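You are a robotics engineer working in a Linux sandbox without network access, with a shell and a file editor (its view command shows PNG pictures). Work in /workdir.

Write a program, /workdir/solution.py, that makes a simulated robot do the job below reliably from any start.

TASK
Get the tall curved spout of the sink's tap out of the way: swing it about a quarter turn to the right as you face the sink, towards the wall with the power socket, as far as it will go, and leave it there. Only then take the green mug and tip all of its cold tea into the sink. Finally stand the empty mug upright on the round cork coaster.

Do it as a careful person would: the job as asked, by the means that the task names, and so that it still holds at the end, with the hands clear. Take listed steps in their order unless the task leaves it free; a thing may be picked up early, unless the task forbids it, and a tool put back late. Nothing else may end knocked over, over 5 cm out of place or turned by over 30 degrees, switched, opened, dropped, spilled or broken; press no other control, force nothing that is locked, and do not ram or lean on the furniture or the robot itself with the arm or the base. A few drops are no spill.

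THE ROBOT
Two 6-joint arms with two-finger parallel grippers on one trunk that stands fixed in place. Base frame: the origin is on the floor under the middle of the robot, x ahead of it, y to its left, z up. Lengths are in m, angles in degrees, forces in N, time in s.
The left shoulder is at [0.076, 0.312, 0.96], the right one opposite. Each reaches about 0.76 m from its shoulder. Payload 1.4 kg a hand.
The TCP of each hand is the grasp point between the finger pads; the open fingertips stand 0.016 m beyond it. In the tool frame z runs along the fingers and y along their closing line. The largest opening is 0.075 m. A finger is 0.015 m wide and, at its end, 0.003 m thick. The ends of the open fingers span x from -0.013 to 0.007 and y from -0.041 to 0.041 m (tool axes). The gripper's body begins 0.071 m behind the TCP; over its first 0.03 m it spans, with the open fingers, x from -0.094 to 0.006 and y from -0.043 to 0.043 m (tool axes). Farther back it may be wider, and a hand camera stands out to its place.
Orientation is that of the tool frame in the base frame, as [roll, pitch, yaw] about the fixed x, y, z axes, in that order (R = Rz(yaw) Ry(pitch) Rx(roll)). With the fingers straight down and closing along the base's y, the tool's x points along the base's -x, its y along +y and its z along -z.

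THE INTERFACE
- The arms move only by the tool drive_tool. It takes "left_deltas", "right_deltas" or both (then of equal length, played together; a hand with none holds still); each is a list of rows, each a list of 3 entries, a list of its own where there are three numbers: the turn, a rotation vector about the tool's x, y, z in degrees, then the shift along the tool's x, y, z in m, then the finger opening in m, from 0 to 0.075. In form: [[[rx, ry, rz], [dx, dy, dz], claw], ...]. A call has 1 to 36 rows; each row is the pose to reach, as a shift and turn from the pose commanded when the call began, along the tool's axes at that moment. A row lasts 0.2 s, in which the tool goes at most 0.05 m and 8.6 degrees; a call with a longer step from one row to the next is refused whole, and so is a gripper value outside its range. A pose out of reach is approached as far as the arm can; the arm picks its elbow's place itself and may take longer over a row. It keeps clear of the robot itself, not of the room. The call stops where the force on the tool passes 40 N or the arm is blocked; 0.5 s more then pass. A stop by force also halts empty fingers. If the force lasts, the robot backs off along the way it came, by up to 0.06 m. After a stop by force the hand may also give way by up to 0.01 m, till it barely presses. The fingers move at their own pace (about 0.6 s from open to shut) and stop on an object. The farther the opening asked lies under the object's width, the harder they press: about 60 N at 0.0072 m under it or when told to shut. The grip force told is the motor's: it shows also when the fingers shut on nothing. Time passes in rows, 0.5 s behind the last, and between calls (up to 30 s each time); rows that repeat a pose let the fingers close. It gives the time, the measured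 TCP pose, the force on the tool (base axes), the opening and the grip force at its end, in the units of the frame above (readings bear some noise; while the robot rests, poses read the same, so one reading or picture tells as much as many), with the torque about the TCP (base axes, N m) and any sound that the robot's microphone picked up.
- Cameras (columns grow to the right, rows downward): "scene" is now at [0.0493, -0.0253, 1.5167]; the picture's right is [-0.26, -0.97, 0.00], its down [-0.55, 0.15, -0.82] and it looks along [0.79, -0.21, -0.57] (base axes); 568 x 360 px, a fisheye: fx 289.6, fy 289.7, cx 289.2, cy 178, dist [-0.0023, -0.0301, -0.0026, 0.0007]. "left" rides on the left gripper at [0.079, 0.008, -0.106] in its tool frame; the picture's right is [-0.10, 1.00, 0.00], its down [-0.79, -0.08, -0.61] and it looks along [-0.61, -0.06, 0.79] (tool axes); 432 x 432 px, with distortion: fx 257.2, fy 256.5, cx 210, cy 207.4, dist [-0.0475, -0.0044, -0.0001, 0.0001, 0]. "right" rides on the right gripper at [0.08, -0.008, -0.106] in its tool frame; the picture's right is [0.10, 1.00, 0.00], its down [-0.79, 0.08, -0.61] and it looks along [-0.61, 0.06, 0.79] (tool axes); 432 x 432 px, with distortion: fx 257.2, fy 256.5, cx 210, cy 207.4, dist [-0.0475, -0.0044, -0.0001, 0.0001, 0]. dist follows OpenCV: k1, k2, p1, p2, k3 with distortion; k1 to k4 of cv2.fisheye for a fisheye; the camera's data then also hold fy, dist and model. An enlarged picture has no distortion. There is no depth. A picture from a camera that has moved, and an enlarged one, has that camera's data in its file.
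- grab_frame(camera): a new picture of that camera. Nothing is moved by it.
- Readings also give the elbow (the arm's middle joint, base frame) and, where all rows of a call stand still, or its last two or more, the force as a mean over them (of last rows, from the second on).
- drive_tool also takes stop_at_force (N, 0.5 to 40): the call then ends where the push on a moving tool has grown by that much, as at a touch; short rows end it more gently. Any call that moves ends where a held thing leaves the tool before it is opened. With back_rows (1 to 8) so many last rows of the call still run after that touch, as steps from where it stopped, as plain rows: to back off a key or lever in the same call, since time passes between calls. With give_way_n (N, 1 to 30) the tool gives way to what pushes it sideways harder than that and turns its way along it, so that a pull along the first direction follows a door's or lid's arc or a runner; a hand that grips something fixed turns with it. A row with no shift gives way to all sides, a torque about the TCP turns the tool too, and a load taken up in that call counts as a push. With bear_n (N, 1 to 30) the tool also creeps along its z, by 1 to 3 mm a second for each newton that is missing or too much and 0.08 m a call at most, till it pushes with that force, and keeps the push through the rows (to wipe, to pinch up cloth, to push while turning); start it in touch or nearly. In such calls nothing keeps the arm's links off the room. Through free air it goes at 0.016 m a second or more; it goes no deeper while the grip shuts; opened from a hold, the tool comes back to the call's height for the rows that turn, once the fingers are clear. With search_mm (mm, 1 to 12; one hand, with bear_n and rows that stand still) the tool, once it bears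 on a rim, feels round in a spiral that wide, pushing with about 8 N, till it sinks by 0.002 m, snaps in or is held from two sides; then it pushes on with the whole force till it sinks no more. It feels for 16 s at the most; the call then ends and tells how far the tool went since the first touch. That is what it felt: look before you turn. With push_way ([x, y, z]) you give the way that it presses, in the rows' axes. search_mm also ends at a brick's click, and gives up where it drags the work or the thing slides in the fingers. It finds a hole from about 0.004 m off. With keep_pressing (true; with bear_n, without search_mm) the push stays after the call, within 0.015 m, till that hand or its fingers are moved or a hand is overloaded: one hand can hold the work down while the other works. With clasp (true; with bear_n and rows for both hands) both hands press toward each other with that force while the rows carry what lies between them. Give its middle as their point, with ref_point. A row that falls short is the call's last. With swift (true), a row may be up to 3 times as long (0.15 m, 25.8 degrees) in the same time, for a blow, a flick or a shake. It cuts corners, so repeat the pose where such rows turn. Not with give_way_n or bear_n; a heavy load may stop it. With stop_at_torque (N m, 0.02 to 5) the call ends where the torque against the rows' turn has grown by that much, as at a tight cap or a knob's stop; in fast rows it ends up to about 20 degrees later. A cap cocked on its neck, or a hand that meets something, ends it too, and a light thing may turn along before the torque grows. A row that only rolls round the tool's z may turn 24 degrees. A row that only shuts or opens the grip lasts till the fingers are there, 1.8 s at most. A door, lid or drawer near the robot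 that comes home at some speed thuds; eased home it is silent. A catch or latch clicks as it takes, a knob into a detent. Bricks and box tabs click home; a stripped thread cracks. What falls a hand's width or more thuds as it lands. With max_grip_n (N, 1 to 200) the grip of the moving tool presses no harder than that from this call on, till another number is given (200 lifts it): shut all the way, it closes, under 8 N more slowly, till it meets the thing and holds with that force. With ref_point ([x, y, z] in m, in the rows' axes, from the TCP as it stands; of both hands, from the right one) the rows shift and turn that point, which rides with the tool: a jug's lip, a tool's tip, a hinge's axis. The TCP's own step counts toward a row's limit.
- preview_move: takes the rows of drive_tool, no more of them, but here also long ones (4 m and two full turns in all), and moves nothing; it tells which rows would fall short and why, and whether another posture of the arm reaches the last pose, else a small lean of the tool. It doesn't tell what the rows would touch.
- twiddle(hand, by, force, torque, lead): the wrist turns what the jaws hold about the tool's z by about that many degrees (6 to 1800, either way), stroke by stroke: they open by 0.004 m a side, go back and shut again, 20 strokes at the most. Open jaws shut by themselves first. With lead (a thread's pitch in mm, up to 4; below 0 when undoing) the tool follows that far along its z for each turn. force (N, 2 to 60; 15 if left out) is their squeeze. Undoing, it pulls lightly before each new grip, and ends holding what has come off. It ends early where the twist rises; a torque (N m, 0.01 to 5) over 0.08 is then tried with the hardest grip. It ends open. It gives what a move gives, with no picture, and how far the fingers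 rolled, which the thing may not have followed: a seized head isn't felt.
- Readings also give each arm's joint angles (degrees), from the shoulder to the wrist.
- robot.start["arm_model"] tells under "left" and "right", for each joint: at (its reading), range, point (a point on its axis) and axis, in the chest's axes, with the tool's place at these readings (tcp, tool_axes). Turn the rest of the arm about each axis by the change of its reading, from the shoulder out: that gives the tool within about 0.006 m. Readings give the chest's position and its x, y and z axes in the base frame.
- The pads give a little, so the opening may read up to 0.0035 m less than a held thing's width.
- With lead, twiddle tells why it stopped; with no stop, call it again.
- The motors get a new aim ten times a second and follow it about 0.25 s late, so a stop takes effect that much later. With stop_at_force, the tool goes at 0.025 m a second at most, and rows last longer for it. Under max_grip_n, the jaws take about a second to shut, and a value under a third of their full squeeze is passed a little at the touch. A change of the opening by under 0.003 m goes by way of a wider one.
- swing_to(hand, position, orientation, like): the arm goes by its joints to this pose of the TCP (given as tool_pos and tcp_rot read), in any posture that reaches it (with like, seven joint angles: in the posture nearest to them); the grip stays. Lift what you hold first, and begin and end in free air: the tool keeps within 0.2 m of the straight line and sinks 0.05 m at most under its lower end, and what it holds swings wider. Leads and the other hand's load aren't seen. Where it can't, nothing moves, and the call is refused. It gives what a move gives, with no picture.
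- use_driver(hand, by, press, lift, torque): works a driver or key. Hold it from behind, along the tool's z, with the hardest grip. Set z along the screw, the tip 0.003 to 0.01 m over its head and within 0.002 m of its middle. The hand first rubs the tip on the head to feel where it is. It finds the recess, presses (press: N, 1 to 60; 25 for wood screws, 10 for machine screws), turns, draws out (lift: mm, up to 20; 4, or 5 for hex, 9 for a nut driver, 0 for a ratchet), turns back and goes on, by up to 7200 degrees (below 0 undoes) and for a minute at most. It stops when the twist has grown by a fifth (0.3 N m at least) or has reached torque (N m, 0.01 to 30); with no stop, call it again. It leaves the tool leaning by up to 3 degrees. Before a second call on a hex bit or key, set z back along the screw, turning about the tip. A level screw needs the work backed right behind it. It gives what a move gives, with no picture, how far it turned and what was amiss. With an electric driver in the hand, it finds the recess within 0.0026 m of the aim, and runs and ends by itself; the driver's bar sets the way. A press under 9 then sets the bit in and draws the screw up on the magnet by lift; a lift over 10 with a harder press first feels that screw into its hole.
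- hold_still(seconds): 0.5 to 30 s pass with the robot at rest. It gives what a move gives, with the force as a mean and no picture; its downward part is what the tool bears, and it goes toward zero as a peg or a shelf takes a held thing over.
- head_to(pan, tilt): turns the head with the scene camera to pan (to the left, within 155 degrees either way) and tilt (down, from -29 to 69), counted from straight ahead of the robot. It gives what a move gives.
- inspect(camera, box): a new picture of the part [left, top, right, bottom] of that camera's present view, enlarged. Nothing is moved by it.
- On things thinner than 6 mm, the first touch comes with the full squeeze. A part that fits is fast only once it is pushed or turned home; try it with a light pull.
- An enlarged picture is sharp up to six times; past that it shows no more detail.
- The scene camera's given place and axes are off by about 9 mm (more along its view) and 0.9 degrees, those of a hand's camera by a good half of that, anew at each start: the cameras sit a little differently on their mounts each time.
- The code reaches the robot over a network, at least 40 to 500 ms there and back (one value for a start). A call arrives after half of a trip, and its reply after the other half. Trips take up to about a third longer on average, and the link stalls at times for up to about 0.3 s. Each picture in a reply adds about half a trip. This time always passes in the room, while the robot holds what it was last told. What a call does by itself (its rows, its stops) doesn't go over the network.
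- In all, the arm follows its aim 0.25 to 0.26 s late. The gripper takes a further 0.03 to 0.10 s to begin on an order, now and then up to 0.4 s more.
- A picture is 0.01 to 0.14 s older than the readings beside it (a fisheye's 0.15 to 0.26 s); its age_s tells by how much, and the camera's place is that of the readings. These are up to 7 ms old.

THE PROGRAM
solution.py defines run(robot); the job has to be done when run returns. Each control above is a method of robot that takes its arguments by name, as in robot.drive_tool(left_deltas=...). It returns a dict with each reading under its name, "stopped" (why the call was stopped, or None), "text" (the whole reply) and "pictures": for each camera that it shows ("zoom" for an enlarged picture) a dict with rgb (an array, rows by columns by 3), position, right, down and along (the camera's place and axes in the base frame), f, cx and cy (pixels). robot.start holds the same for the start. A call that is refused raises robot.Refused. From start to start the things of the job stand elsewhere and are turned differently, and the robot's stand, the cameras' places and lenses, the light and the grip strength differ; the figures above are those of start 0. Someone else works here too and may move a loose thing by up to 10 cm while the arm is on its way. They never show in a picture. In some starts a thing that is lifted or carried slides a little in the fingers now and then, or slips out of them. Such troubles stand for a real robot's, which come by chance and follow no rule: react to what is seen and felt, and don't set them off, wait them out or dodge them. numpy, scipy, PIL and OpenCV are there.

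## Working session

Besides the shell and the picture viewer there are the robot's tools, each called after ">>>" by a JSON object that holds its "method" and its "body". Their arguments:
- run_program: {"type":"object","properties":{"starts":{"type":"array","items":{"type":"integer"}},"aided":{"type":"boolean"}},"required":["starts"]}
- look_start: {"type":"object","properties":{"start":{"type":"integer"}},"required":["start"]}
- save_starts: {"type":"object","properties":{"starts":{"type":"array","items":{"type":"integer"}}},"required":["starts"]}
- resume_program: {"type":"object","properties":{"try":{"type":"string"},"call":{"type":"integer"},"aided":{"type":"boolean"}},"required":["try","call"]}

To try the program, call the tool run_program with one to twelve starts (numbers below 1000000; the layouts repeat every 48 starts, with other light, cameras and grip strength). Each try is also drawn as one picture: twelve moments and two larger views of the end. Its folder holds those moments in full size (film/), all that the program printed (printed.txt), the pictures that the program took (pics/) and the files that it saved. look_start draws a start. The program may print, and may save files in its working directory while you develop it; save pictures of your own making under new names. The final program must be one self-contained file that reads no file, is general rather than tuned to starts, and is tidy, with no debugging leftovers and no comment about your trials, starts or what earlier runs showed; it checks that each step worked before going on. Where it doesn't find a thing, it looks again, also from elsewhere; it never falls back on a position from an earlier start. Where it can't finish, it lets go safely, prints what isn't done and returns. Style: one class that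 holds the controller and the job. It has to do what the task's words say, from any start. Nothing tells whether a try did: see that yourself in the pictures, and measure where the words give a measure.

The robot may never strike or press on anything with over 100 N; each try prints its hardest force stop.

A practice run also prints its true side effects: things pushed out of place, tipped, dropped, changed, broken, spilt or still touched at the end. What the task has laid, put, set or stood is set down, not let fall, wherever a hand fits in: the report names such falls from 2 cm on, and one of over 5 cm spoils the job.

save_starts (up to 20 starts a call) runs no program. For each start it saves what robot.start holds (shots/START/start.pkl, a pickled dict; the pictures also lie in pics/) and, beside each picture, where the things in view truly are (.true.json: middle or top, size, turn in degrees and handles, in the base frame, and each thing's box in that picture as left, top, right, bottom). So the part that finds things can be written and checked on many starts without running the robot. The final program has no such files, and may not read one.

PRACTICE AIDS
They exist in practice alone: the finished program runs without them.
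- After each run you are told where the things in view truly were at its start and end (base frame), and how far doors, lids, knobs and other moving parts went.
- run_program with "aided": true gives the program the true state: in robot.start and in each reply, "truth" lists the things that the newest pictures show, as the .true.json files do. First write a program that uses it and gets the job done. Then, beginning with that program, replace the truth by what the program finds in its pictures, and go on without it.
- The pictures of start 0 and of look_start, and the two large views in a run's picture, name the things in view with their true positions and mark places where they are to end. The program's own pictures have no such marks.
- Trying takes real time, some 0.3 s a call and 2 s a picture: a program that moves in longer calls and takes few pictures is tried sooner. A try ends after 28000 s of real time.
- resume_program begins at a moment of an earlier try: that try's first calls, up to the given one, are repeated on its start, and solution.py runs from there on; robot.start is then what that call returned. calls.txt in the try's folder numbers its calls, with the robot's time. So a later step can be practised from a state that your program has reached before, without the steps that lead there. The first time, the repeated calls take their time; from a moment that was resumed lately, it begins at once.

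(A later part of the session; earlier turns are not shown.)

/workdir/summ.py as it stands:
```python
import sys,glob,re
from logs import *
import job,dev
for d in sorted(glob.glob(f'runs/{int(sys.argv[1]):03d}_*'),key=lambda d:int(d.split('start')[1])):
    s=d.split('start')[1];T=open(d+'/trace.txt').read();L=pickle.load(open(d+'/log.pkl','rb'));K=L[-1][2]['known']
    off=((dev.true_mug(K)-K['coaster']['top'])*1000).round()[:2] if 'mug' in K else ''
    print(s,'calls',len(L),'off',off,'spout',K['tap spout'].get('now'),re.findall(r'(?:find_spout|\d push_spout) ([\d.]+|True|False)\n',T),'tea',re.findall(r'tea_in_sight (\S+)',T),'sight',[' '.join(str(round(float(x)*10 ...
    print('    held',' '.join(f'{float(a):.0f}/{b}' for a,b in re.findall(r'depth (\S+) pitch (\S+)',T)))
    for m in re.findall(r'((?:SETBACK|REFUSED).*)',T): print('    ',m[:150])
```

>>> {"method": "run_program", "body": {"starts": [57,9,105,70,54,79,1,2,3,4], "aided": true}}

```text
start 57: the program ran to its end; ended at 137 s after 68 calls; force stops 0; side effects: none; picture: runs/021_start57/film.png
truly, at the start (base frame, m): tap spout middle [0.861, -0.187, 1.182], turned to -30.0 degrees (shut 0.0, open 60.0); mug middle [0.463, 0.185, 0.957], turned 130.0 degrees; sink bowl middle [0.695, -0.226, 0.752], turned -90.0 degrees; coaster top [0.653, 0.112, 0.916], turned 83.0 degrees; sponge middle [0.498, 0.33, 0.926]; kitchen scale tare button middle [0.492, 0.475, 0.929], slid to -0.0 (shut 0.0, open 0.002); kitchen scale middle [0.578, 0.53, 0.919], turned -90.0 degrees; top service counter drawer middle [0.625, 0.443, 0.779], slid to 0.0 (shut 0.0, open 0.475); coaster middle [0.653, 0.112, 0.913], turned 83.0 degrees; tumbler middle [0.721, 0.32, 0.956], turned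 -90.0 degrees; second service counter drawer middle [0.625, 0.443, 0.635], slid to 0.0 (shut 0.0, open 0.475)
truly, at the end (base frame, m): tap spout middle [0.889, -0.293, 1.182], turned to 60.0 degrees (shut 0.0, open 60.0); mug middle [0.636, 0.123, 0.963], turned 148.0 degrees; sink bowl middle [0.695, -0.226, 0.752], turned -90.0 degrees; coaster top [0.653, 0.112, 0.916], turned 83.0 degrees; sponge middle [0.498, 0.33, 0.926]; kitchen scale middle [0.578, 0.53, 0.919], turned -90.0 degrees; mug middle [0.538, -0.79, 0.957], turned -120.0 degrees
truly, parts that move: tap spout turns from 0 (shut) to 60 (open) degrees: -30 at the start, -30 to 60 on the way, 60 at the end; kitchen scale tare button slides from 0 (shut) to 2 (open) mm: -0 at the start, -0 to -0 on the way, -0 at the end; top service counter drawer slides from 0 (shut) to 475 (open) mm: 0 at the start, 0 to 0 on the way, 0 at the end; second service counter drawer slides from 0 (shut) to 475 (open) mm: 0 at the start, 0 to 0 on the way, 0 at the end; tap lever turns from 0 (shut) to 40 (open) degrees: -0 at the start, -0 to -0 on the way, -0 at the end

start 9: the program ran to its end; ended at 135 s after 74 calls; force stops 0; side effects: none; picture: runs/021_start9/film.png
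truly, at the start (base frame, m): tap spout middle [0.861, -0.187, 1.182], turned to -30.0 degrees (shut 0.0, open 60.0); mug middle [0.463, 0.185, 0.957], turned 130.0 degrees; sink bowl middle [0.695, -0.226, 0.752], turned -90.0 degrees; coaster top [0.653, 0.112, 0.916], turned 83.0 degrees; sponge middle [0.498, 0.33, 0.926]; kitchen scale tare button middle [0.492, 0.475, 0.929], slid to -0.0 (shut 0.0, open 0.002); kitchen scale middle [0.578, 0.53, 0.919], turned -90.0 degrees; top service counter drawer middle [0.625, 0.443, 0.779], slid to 0.0 (shut 0.0, open 0.475); coaster middle [0.653, 0.112, 0.913], turned 83.0 degrees; tumbler middle [0.721, 0.32, 0.956], turned -90.0 degrees; second service counter drawer middle [0.625, 0.443, 0.635], slid to 0.0 (shut 0.0, open 0.475)
truly, at the end (base frame, m): tap spout middle [0.889, -0.293, 1.182], turned to 60.0 degrees (shut 0.0, open 60.0); mug middle [0.632, 0.124, 0.963], turned 154.0 degrees; sink bowl middle [0.695, -0.226, 0.752], turned -90.0 degrees; coaster top [0.653, 0.112, 0.916], turned 82.0 degrees; sponge middle [0.498, 0.33, 0.926]; kitchen scale middle [0.578, 0.53, 0.919], turned -90.0 degrees; mug middle [0.538, -0.79, 0.957], turned -120.0 degrees
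truly, parts that move: tap spout turns from 0 (shut) to 60 (open) degrees: -30 at the start, -30 to 60 on the way, 60 at the end; kitchen scale tare button slides from 0 (shut) to 2 (open) mm: -0 at the start, -0 to -0 on the way, -0 at the end; top service counter drawer slides from 0 (shut) to 475 (open) mm: 0 at the start, 0 to 0 on the way, 0 at the end; second service counter drawer slides from 0 (shut) to 475 (open) mm: 0 at the start, 0 to 0 on the way, 0 at the end; tap lever turns from 0 (shut) to 40 (open) degrees: -0 at the start, -0 to -0 on the way, -0 at the end

start 105: the program ran to its end; ended at 130 s after 72 calls; force stops 0; side effects: none; picture: runs/021_start105/film.png
truly, at the start (base frame, m): tap spout middle [0.861, -0.187, 1.182], turned to -30.0 degrees (shut 0.0, open 60.0); mug middle [0.463, 0.185, 0.957], turned 130.0 degrees; sink bowl middle [0.695, -0.226, 0.752], turned -90.0 degrees; coaster top [0.653, 0.112, 0.916], turned 83.0 degrees; sponge middle [0.498, 0.33, 0.926]; kitchen scale tare button middle [0.492, 0.475, 0.929], slid to -0.0 (shut 0.0, open 0.002); kitchen scale middle [0.578, 0.53, 0.919], turned -90.0 degrees; top service counter drawer middle [0.625, 0.443, 0.779], slid to 0.0 (shut 0.0, open 0.475); coaster middle [0.653, 0.112, 0.913], turned 83.0 degrees; tumbler middle [0.721, 0.32, 0.956], turned -90.0 degrees; second service counter drawer middle [0.625, 0.443, 0.635], slid to 0.0 (shut 0.0, open 0.475)
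truly, at the end (base frame, m): tap spout middle [0.889, -0.293, 1.182], turned to 60.0 degrees (shut 0.0, open 60.0); mug middle [0.636, 0.121, 0.963], turned 170.0 degrees; sink bowl middle [0.695, -0.226, 0.752], turned -90.0 degrees; coaster top [0.653, 0.112, 0.916], turned 83.0 degrees; sponge middle [0.498, 0.33, 0.926]; kitchen scale middle [0.578, 0.53, 0.919], turned -90.0 degrees; mug middle [0.538, -0.79, 0.957], turned -120.0 degrees
truly, parts that move: tap spout turns from 0 (shut) to 60 (open) degrees: -30 at the start, -30 to 60 on the way, 60 at the end; kitchen scale tare button slides from 0 (shut) to 2 (open) mm: -0 at the start, -0 to -0 on the way, -0 at the end; top service counter drawer slides from 0 (shut) to 475 (open) mm: 0 at the start, 0 to 0 on the way, 0 at the end; second service counter drawer slides from 0 (shut) to 475 (open) mm: 0 at the start, 0 to 0 on the way, 0 at the end; tap lever turns from 0 (shut) to 40 (open) degrees: -0 at the start, -0 to -0 on the way, -0 at the end

start 70: the program ran to its end; ended at 185 s after 163 calls; force stops 1, the hardest at 40 N; side effects: mug green tipped; mug green was dropped, not set down; picture: runs/021_start70/film.png
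truly, at the start (base frame, m): tap spout middle [0.811, -0.037, 1.182], turned to -30.0 degrees (shut 0.0, open 60.0); mug middle [0.418, 0.243, 0.957], turned -97.0 degrees; sink bowl middle [0.644, -0.076, 0.752], turned -90.0 degrees; coaster top [0.676, 0.307, 0.916], turned 77.0 degrees; sponge middle [0.448, 0.48, 0.926]; kitchen scale middle [0.528, 0.68, 0.919], turned -90.0 degrees; tap lever middle [0.878, -0.135, 0.982], turned to -0.0 degrees (shut 0.0, open 40.0); mug middle [0.488, -0.64, 0.957], turned -120.0 degrees; top service counter drawer middle [0.575, 0.593, 0.779], slid to 0.0 (shut 0.0, open 0.475)
truly, at the end (base frame, m): tap spout middle [0.839, -0.143, 1.182], turned to 60.0 degrees (shut 0.0, open 60.0); mug middle [0.625, -0.191, 0.771], turned -122.0 degrees; sink bowl middle [0.644, -0.076, 0.752], turned -90.0 degrees; coaster top [0.676, 0.307, 0.916], turned 77.0 degrees; sponge middle [0.448, 0.48, 0.926]; kitchen scale tare button middle [0.442, 0.625, 0.929], slid to -0.0 (shut 0.0, open 0.002); mug middle [0.488, -0.64, 0.957], turned -120.0 degrees; kitchen scale middle [0.528, 0.68, 0.919], turned -90.0 degrees; teapot lid middle [0.507, -0.844, 1.039], turned -100.0 degrees; teapot middle [0.508, -0.84, 0.969], turned -100.0 degrees
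truly, parts that move: tap spout turns from 0 (shut) to 60 (open) degrees: -30 at the start, -30 to 60 on the way, 60 at the end; tap lever turns from 0 (shut) to 40 (open) degrees: -0 at the start, -0 to -0 on the way, -0 at the end; top service counter drawer slides from 0 (shut) to 475 (open) mm: 0 at the start, 0 to 0 on the way, 0 at the end; kitchen scale tare button slides from 0 (shut) to 2 (open) mm: -0 at the start, -0 to -0 on the way, -0 at the end
Not done: emptying and standing the mug (the green mug is not to be seen standing on the worktop).

start 54: the program ran to its end; ended at 127 s after 69 calls; force stops 0; side effects: none; picture: runs/021_start54/film.png
truly, at the start (base frame, m): tap spout middle [0.811, -0.237, 1.182], turned to -30.0 degrees (shut 0.0, open 60.0); mug middle [0.414, 0.067, 0.957], turned 87.0 degrees; sink bowl middle [0.644, -0.276, 0.752], turned -90.0 degrees; coaster top [0.69, 0.067, 0.916], turned 68.0 degrees; kitchen scale tare button middle [0.442, 0.425, 0.929], slid to -0.0 (shut 0.0, open 0.002); sponge middle [0.448, 0.28, 0.926]; kitchen scale middle [0.528, 0.48, 0.919], turned -90.0 degrees; tap lever middle [0.878, -0.335, 0.982], turned to -0.0 degrees (shut 0.0, open 40.0); coaster middle [0.69, 0.067, 0.913], turned 68.0 degrees; sink stopper middle [0.872, -0.086, 0.926], turned -90.0 degrees; top service counter drawer middle [0.575, 0.393, 0.779], slid to 0.0 (shut 0.0, open 0.475)
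truly, at the end (base frame, m): tap spout middle [0.839, -0.343, 1.182], turned to 60.0 degrees (shut 0.0, open 60.0); mug middle [0.686, 0.073, 0.963], turned 165.0 degrees; sink bowl middle [0.644, -0.276, 0.752], turned -90.0 degrees; coaster top [0.691, 0.067, 0.916], turned 67.0 degrees; kitchen scale middle [0.528, 0.48, 0.919], turned -90.0 degrees; sponge middle [0.448, 0.28, 0.926]; mug middle [0.488, -0.84, 0.957], turned -120.0 degrees
truly, parts that move: tap spout turns from 0 (shut) to 60 (open) degrees: -30 at the start, -30 to 60 on the way, 60 at the end; kitchen scale tare button slides from 0 (shut) to 2 (open) mm: -0 at the start, -0 to -0 on the way, -0 at the end; tap lever turns from 0 (shut) to 40 (open) degrees: -0 at the start, -0 to -0 on the way, -0 at the end; top service counter drawer slides from 0 (shut) to 475 (open) mm: 0 at the start, 0 to 0 on the way, 0 at the end

start 79: the program ran to its end; ended at 140 s after 78 calls; force stops 0; side effects: none; picture: runs/021_start79/film.png
truly, at the start (base frame, m): tap spout middle [0.811, 0.063, 1.182], turned to -30.0 degrees (shut 0.0, open 60.0); mug middle [0.451, 0.354, 0.957], turned 59.0 degrees; sink bowl middle [0.644, 0.024, 0.752], turned -90.0 degrees; coaster top [0.689, 0.385, 0.916], turned -71.0 degrees; mug middle [0.488, -0.54, 0.957], turned -120.0 degrees; sponge middle [0.448, 0.58, 0.926]; teapot middle [0.508, -0.74, 0.969], turned -100.0 degrees; teapot lid middle [0.507, -0.744, 1.039], turned -100.0 degrees; tumbler middle [0.628, 0.528, 0.956], turned -90.0 degrees; coaster middle [0.689, 0.385, 0.913], turned -71.0 degrees
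truly, at the end (base frame, m): tap spout middle [0.839, -0.043, 1.182], turned to 60.0 degrees (shut 0.0, open 60.0); mug middle [0.695, 0.399, 0.963], turned 60.0 degrees; sink bowl middle [0.644, 0.024, 0.752], turned -90.0 degrees; coaster top [0.689, 0.385, 0.916], turned -72.0 degrees; sponge middle [0.448, 0.58, 0.926]; mug middle [0.488, -0.54, 0.957], turned -120.0 degrees; teapot lid middle [0.507, -0.744, 1.039], turned -100.0 degrees; teapot middle [0.508, -0.74, 0.969], turned -100.0 degrees; tumbler middle [0.628, 0.528, 0.956], turned -90.0 degrees; kitchen scale middle [0.528, 0.78, 0.919], turned -90.0 degrees
truly, parts that move: tap spout turns from 0 (shut) to 60 (open) degrees: -30 at the start, -30 to 60 on the way, 60 at the end; kitchen scale tare button slides from 0 (shut) to 2 (open) mm: -0 at the start, -0 to -0 on the way, -0 at the end; tap lever turns from 0 (shut) to 40 (open) degrees: -0 at the start, -0 to -0 on the way, -0 at the end; top service counter drawer slides from 0 (shut) to 475 (open) mm: 0 at the start, 0 to 0 on the way, 0 at the end

start 1: the program ran to its end; ended at 171 s after 98 calls; force stops 0; side effects: none; picture: runs/021_start1/film.png
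truly, at the start (base frame, m): tap spout middle [0.811, -0.137, 1.182], turned to -30.0 degrees (shut 0.0, open 60.0); mug middle [0.393, 0.178, 0.957], turned 63.0 degrees; sink bowl middle [0.644, -0.176, 0.752], turned -90.0 degrees; coaster top [0.642, 0.184, 0.916], turned 119.0 degrees; kitchen scale tare button middle [0.442, 0.525, 0.929], slid to -0.0 (shut 0.0, open 0.002); sponge middle [0.448, 0.38, 0.926]; kitchen scale middle [0.528, 0.58, 0.919], turned -90.0 degrees; tap lever middle [0.878, -0.235, 0.982], turned to -0.0 degrees (shut 0.0, open 40.0); top service counter drawer middle [0.575, 0.493, 0.779], slid to 0.0 (shut 0.0, open 0.475); tumbler middle [0.628, 0.325, 0.956], turned -90.0 degrees; mug middle [0.488, -0.74, 0.957], turned -120.0 degrees
truly, at the end (base frame, m): tap spout middle [0.839, -0.243, 1.182], turned to 60.0 degrees (shut 0.0, open 60.0); mug middle [0.651, 0.199, 0.963], turned 58.0 degrees; sink bowl middle [0.644, -0.176, 0.752], turned -90.0 degrees; coaster top [0.642, 0.184, 0.916], turned 119.0 degrees; sponge middle [0.448, 0.38, 0.926]; mug middle [0.488, -0.74, 0.957], turned -120.0 degrees; kitchen scale middle [0.528, 0.58, 0.919], turned -90.0 degrees
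truly, parts that move: tap spout turns from 0 (shut) to 60 (open) degrees: -30 at the start, -30 to 60 on the way, 60 at the end; kitchen scale tare button slides from 0 (shut) to 2 (open) mm: -0 at the start, -0 to -0 on the way, -0 at the end; tap lever turns from 0 (shut) to 40 (open) degrees: -0 at the start, -0 to -0 on the way, -0 at the end; top service counter drawer slides from 0 (shut) to 475 (open) mm: 0 at the start, 0 to 0 on the way, 0 at the end

start 2: the program ran to its end; ended at 127 s after 72 calls; force stops 0; side effects: none; picture: runs/021_start2/film.png
truly, at the start (base frame, m): tap spout middle [0.811, -0.137, 1.182], turned to -30.0 degrees (shut 0.0, open 60.0); mug middle [0.451, 0.184, 0.957], turned 166.0 degrees; sink bowl middle [0.644, -0.176, 0.752], turned -90.0 degrees; coaster top [0.608, 0.256, 0.916], turned 177.0 degrees; kitchen scale tare button middle [0.442, 0.525, 0.929], slid to -0.0 (shut 0.0, open 0.002); sponge middle [0.448, 0.38, 0.926]; kitchen scale middle [0.528, 0.58, 0.919], turned -90.0 degrees; tap lever middle [0.878, -0.235, 0.982], turned to -0.0 degrees (shut 0.0, open 40.0); top service counter drawer middle [0.575, 0.493, 0.779], slid to 0.0 (shut 0.0, open 0.475); mug middle [0.488, -0.74, 0.957], turned -120.0 degrees; coaster middle [0.608, 0.256, 0.913], turned 177.0 degrees; tumbler middle [0.659, 0.37, 0.956], turned -90.0 degrees
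truly, at the end (base frame, m): tap spout middle [0.839, -0.243, 1.182], turned to 60.0 degrees (shut 0.0, open 60.0); mug middle [0.593, 0.262, 0.963], turned 160.0 degrees; sink bowl middle [0.644, -0.176, 0.752], turned -90.0 degrees; coaster top [0.609, 0.256, 0.916], turned 177.0 degrees; sponge middle [0.448, 0.38, 0.926]; kitchen scale middle [0.528, 0.58, 0.919], turned -90.0 degrees; mug middle [0.488, -0.74, 0.957], turned -120.0 degrees
truly, parts that move: tap spout turns from 0 (shut) to 60 (open) degrees: -30 at the start, -30 to 60 on the way, 60 at the end; kitchen scale tare button slides from 0 (shut) to 2 (open) mm: -0 at the start, -0 to -0 on the way, -0 at the end; tap lever turns from 0 (shut) to 40 (open) degrees: -0 at the start, -0 to -0 on the way, -0 at the end; top service counter drawer slides from 0 (shut) to 475 (open) mm: 0 at the start, 0 to 0 on the way, 0 at the end; second service counter drawer slides from 0 (shut) to 475 (open) mm: 0 at the start, 0 to 0 on the way, 0 at the end; spray bottle trigger turns from 0 (shut) to 20 (open) degrees: -0 at the start, -0 to -0 on the way, -0 at the end

start 3: the program ran to its end; ended at 124 s after 69 calls; force stops 0; side effects: none; picture: runs/021_start3/film.png
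truly, at the start (base frame, m): tap spout middle [0.811, -0.037, 1.182], turned to -30.0 degrees (shut 0.0, open 60.0); mug middle [0.415, 0.306, 0.957], turned 111.0 degrees; sink bowl middle [0.644, -0.076, 0.752], turned -90.0 degrees; coaster top [0.596, 0.255, 0.916], turned -39.0 degrees; sponge middle [0.448, 0.48, 0.926]; kitchen scale middle [0.528, 0.68, 0.919], turned -90.0 degrees; tumbler middle [0.628, 0.524, 0.956], turned -90.0 degrees; tap lever middle [0.878, -0.135, 0.982], turned to -0.0 degrees (shut 0.0, open 40.0); coaster middle [0.596, 0.255, 0.913], turned -39.0 degrees; mug middle [0.488, -0.64, 0.957], turned -120.0 degrees; top service counter drawer middle [0.575, 0.593, 0.779], slid to 0.0 (shut 0.0, open 0.475)
truly, at the end (base frame, m): tap spout middle [0.839, -0.143, 1.182], turned to 60.0 degrees (shut 0.0, open 60.0); mug middle [0.582, 0.263, 0.963], turned 144.0 degrees; sink bowl middle [0.644, -0.076, 0.752], turned -90.0 degrees; sponge middle [0.448, 0.48, 0.926]; mug middle [0.488, -0.64, 0.957], turned -120.0 degrees; kitchen scale middle [0.528, 0.68, 0.919], turned -90.0 degrees; teapot lid middle [0.507, -0.844, 1.039], turned -100.0 degrees; tumbler middle [0.628, 0.524, 0.956], turned -90.0 degrees; teapot middle [0.508, -0.84, 0.969], turned -100.0 degrees
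truly, parts that move: tap spout turns from 0 (shut) to 60 (open) degrees: -30 at the start, -30 to 60 on the way, 60 at the end; tap lever turns from 0 (shut) to 40 (open) degrees: -0 at the start, -0 to -0 on the way, -0 at the end; top service counter drawer slides from 0 (shut) to 475 (open) mm: 0 at the start, 0 to 0 on the way, 0 at the end; kitchen scale tare button slides from 0 (shut) to 2 (open) mm: -0 at the start, -0 to -0 on the way, -0 at the end

start 4: the program ran to its end; ended at 146 s after 69 calls; force stops 0; side effects: none; picture: runs/021_start4/film.png
truly, at the start (base frame, m): tap spout middle [0.811, -0.037, 1.182], turned to -30.0 degrees (shut 0.0, open 60.0); mug middle [0.374, 0.223, 0.957], turned -119.0 degrees; sink bowl middle [0.644, -0.076, 0.752], turned -90.0 degrees; coaster top [0.502, 0.362, 0.916], turned 1.0 degrees; sponge middle [0.448, 0.48, 0.926]; coaster middle [0.502, 0.362, 0.913], turned 1.0 degrees; kitchen scale middle [0.528, 0.68, 0.919], turned -90.0 degrees; tumbler middle [0.628, 0.443, 0.956], turned -90.0 degrees; tap lever middle [0.878, -0.135, 0.982], turned to -0.0 degrees (shut 0.0, open 40.0); mug middle [0.488, -0.64, 0.957], turned -120.0 degrees; top service counter drawer middle [0.575, 0.593, 0.779], slid to 0.0 (shut 0.0, open 0.475)
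truly, at the end (base frame, m): tap spout middle [0.839, -0.143, 1.182], turned to 60.0 degrees (shut 0.0, open 60.0); mug middle [0.497, 0.344, 0.963], turned -100.0 degrees; sink bowl middle [0.644, -0.076, 0.752], turned -90.0 degrees; coaster top [0.502, 0.362, 0.916], turned 1.0 degrees; sponge middle [0.448, 0.48, 0.926]; mug middle [0.488, -0.64, 0.957], turned -120.0 degrees; coaster middle [0.502, 0.362, 0.913], turned 1.0 degrees; kitchen scale middle [0.528, 0.68, 0.919], turned -90.0 degrees; teapot lid middle [0.507, -0.844, 1.039], turned -100.0 degrees; tumbler middle [0.628, 0.443, 0.956], turned -90.0 degrees; teapot middle [0.508, -0.84, 0.969], turned -100.0 degrees
truly, parts that move: tap spout turns from 0 (shut) to 60 (open) degrees: -30 at the start, -30 to 60 on the way, 60 at the end; tap lever turns from 0 (shut) to 40 (open) degrees: -0 at the start, -0 to -0 on the way, -0 at the end; top service counter drawer slides from 0 (shut) to 475 (open) mm: 0 at the start, 0 to 0 on the way, 0 at the end; kitchen scale tare button slides from 0 (shut) to 2 (open) mm: -0 at the start, -0 to -0 on the way, -0 at the end; second service counter drawer slides from 0 (shut) to 475 (open) mm: 0 at the start, 0 to 0 on the way, 0 at the end
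```

```bash
cd /workdir; python3 summ.py 21
```

```text
1 calls 99 off [-1. -1.] spout 60.0 ['150.0', 'True', '240.0'] tea ['0.0'] sight ['-3 1', '4 -1']
    held 22/41 22/43 22/50 -14/46 18/43 18/44 17/53 18/54 19/55 18/56 18/57
     SETBACK the mug has slid too far out of the fingers
2 calls 73 off [ 2. -0.] spout 60.0 ['150.0', 'True', '240.0'] tea ['0.0'] sight ['-3 -4', '5 2']
    held 26/46 26/46 26/48 26/48 28/48 26/48 27/49
3 calls 70 off [ 1. -3.] spout 60.0 ['151.5', 'True', '243.0'] tea ['0.0'] sight ['-8 -2', '6 0']
    held 22/46 22/47 22/51 22/53 24/53 22/52 23/53
4 calls 70 off [-2.  1.] spout 60.0 ['150.0', 'True', '243.0'] tea ['0.0'] sight ['-2 -9', '3 4']
    held 23/48 24/51 24/55 24/59 26/61 23/59 22/59
9 calls 75 off [-4.  4.] spout 60.0 ['150.0', 'True', '240.0'] tea ['0.0'] sight ['5 -8', '-2 6']
    held 16/40 18/42 17/46 17/46 19/48 16/51 16/54
54 calls 70 off [13.  1.] spout 60.0 ['150.0', 'True', '241.5'] tea ['0.0'] sight ['1 2', '5 -3']
    held 13/35 13/35 11/46 10/45 13/55 8/58 5/60
57 calls 69 off [-1.  1.] spout 60.0 ['150.0', 'True', '238.5'] tea ['0.0'] sight ['5 0', '2 2']
    held 17/39 17/39 16/45 16/45 17/46 16/45 16/46
70 calls 164 off [ -41. -482.] spout 60.0 ['151.5', '172.5', 'True', '240.0'] tea [] sight []
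    held 21/45 23/46 -12/41 -13/40
     SETBACK the right arm stopped in row 30 (right hand): the force on the tool passed its limit at 40 N (the readings are from after the stop); the comma
     SETBACK the mug has slid too far out of the fingers
     SETBACK the left arm stopped in row 4 (left hand): the held thing left the tool; the commanded pose is now the measured one
     SETBACK the green mug is not to be seen standing on the worktop
     SETBACK the green mug is not to be seen standing on the worktop
     SETBACK the green mug is not to be seen standing on the worktop
     SETBACK the green mug is not to be seen standing on the worktop
     SETBACK the green mug is not to be seen standing on the worktop
     SETBACK the green mug is not to be seen standing on the worktop
     SETBACK the green mug is not to be seen standing on the worktop
79 calls 79 off [-3. -2.] spout 60.0 ['151.5', 'False', '178.5', 'True', '240.0'] tea ['0.0'] sight ['2 4', '1 2']
    held 19/40 20/42 20/43 20/42 22/42 20/42 20/42
105 calls 73 off [2. 6.] spout 60.0 ['150.0', 'True', '241.5'] tea ['0.0'] sight ['-18 -7', '1 2']
    held 22/39 23/42 22/54 22/54 24/59 19/61 20/62
```

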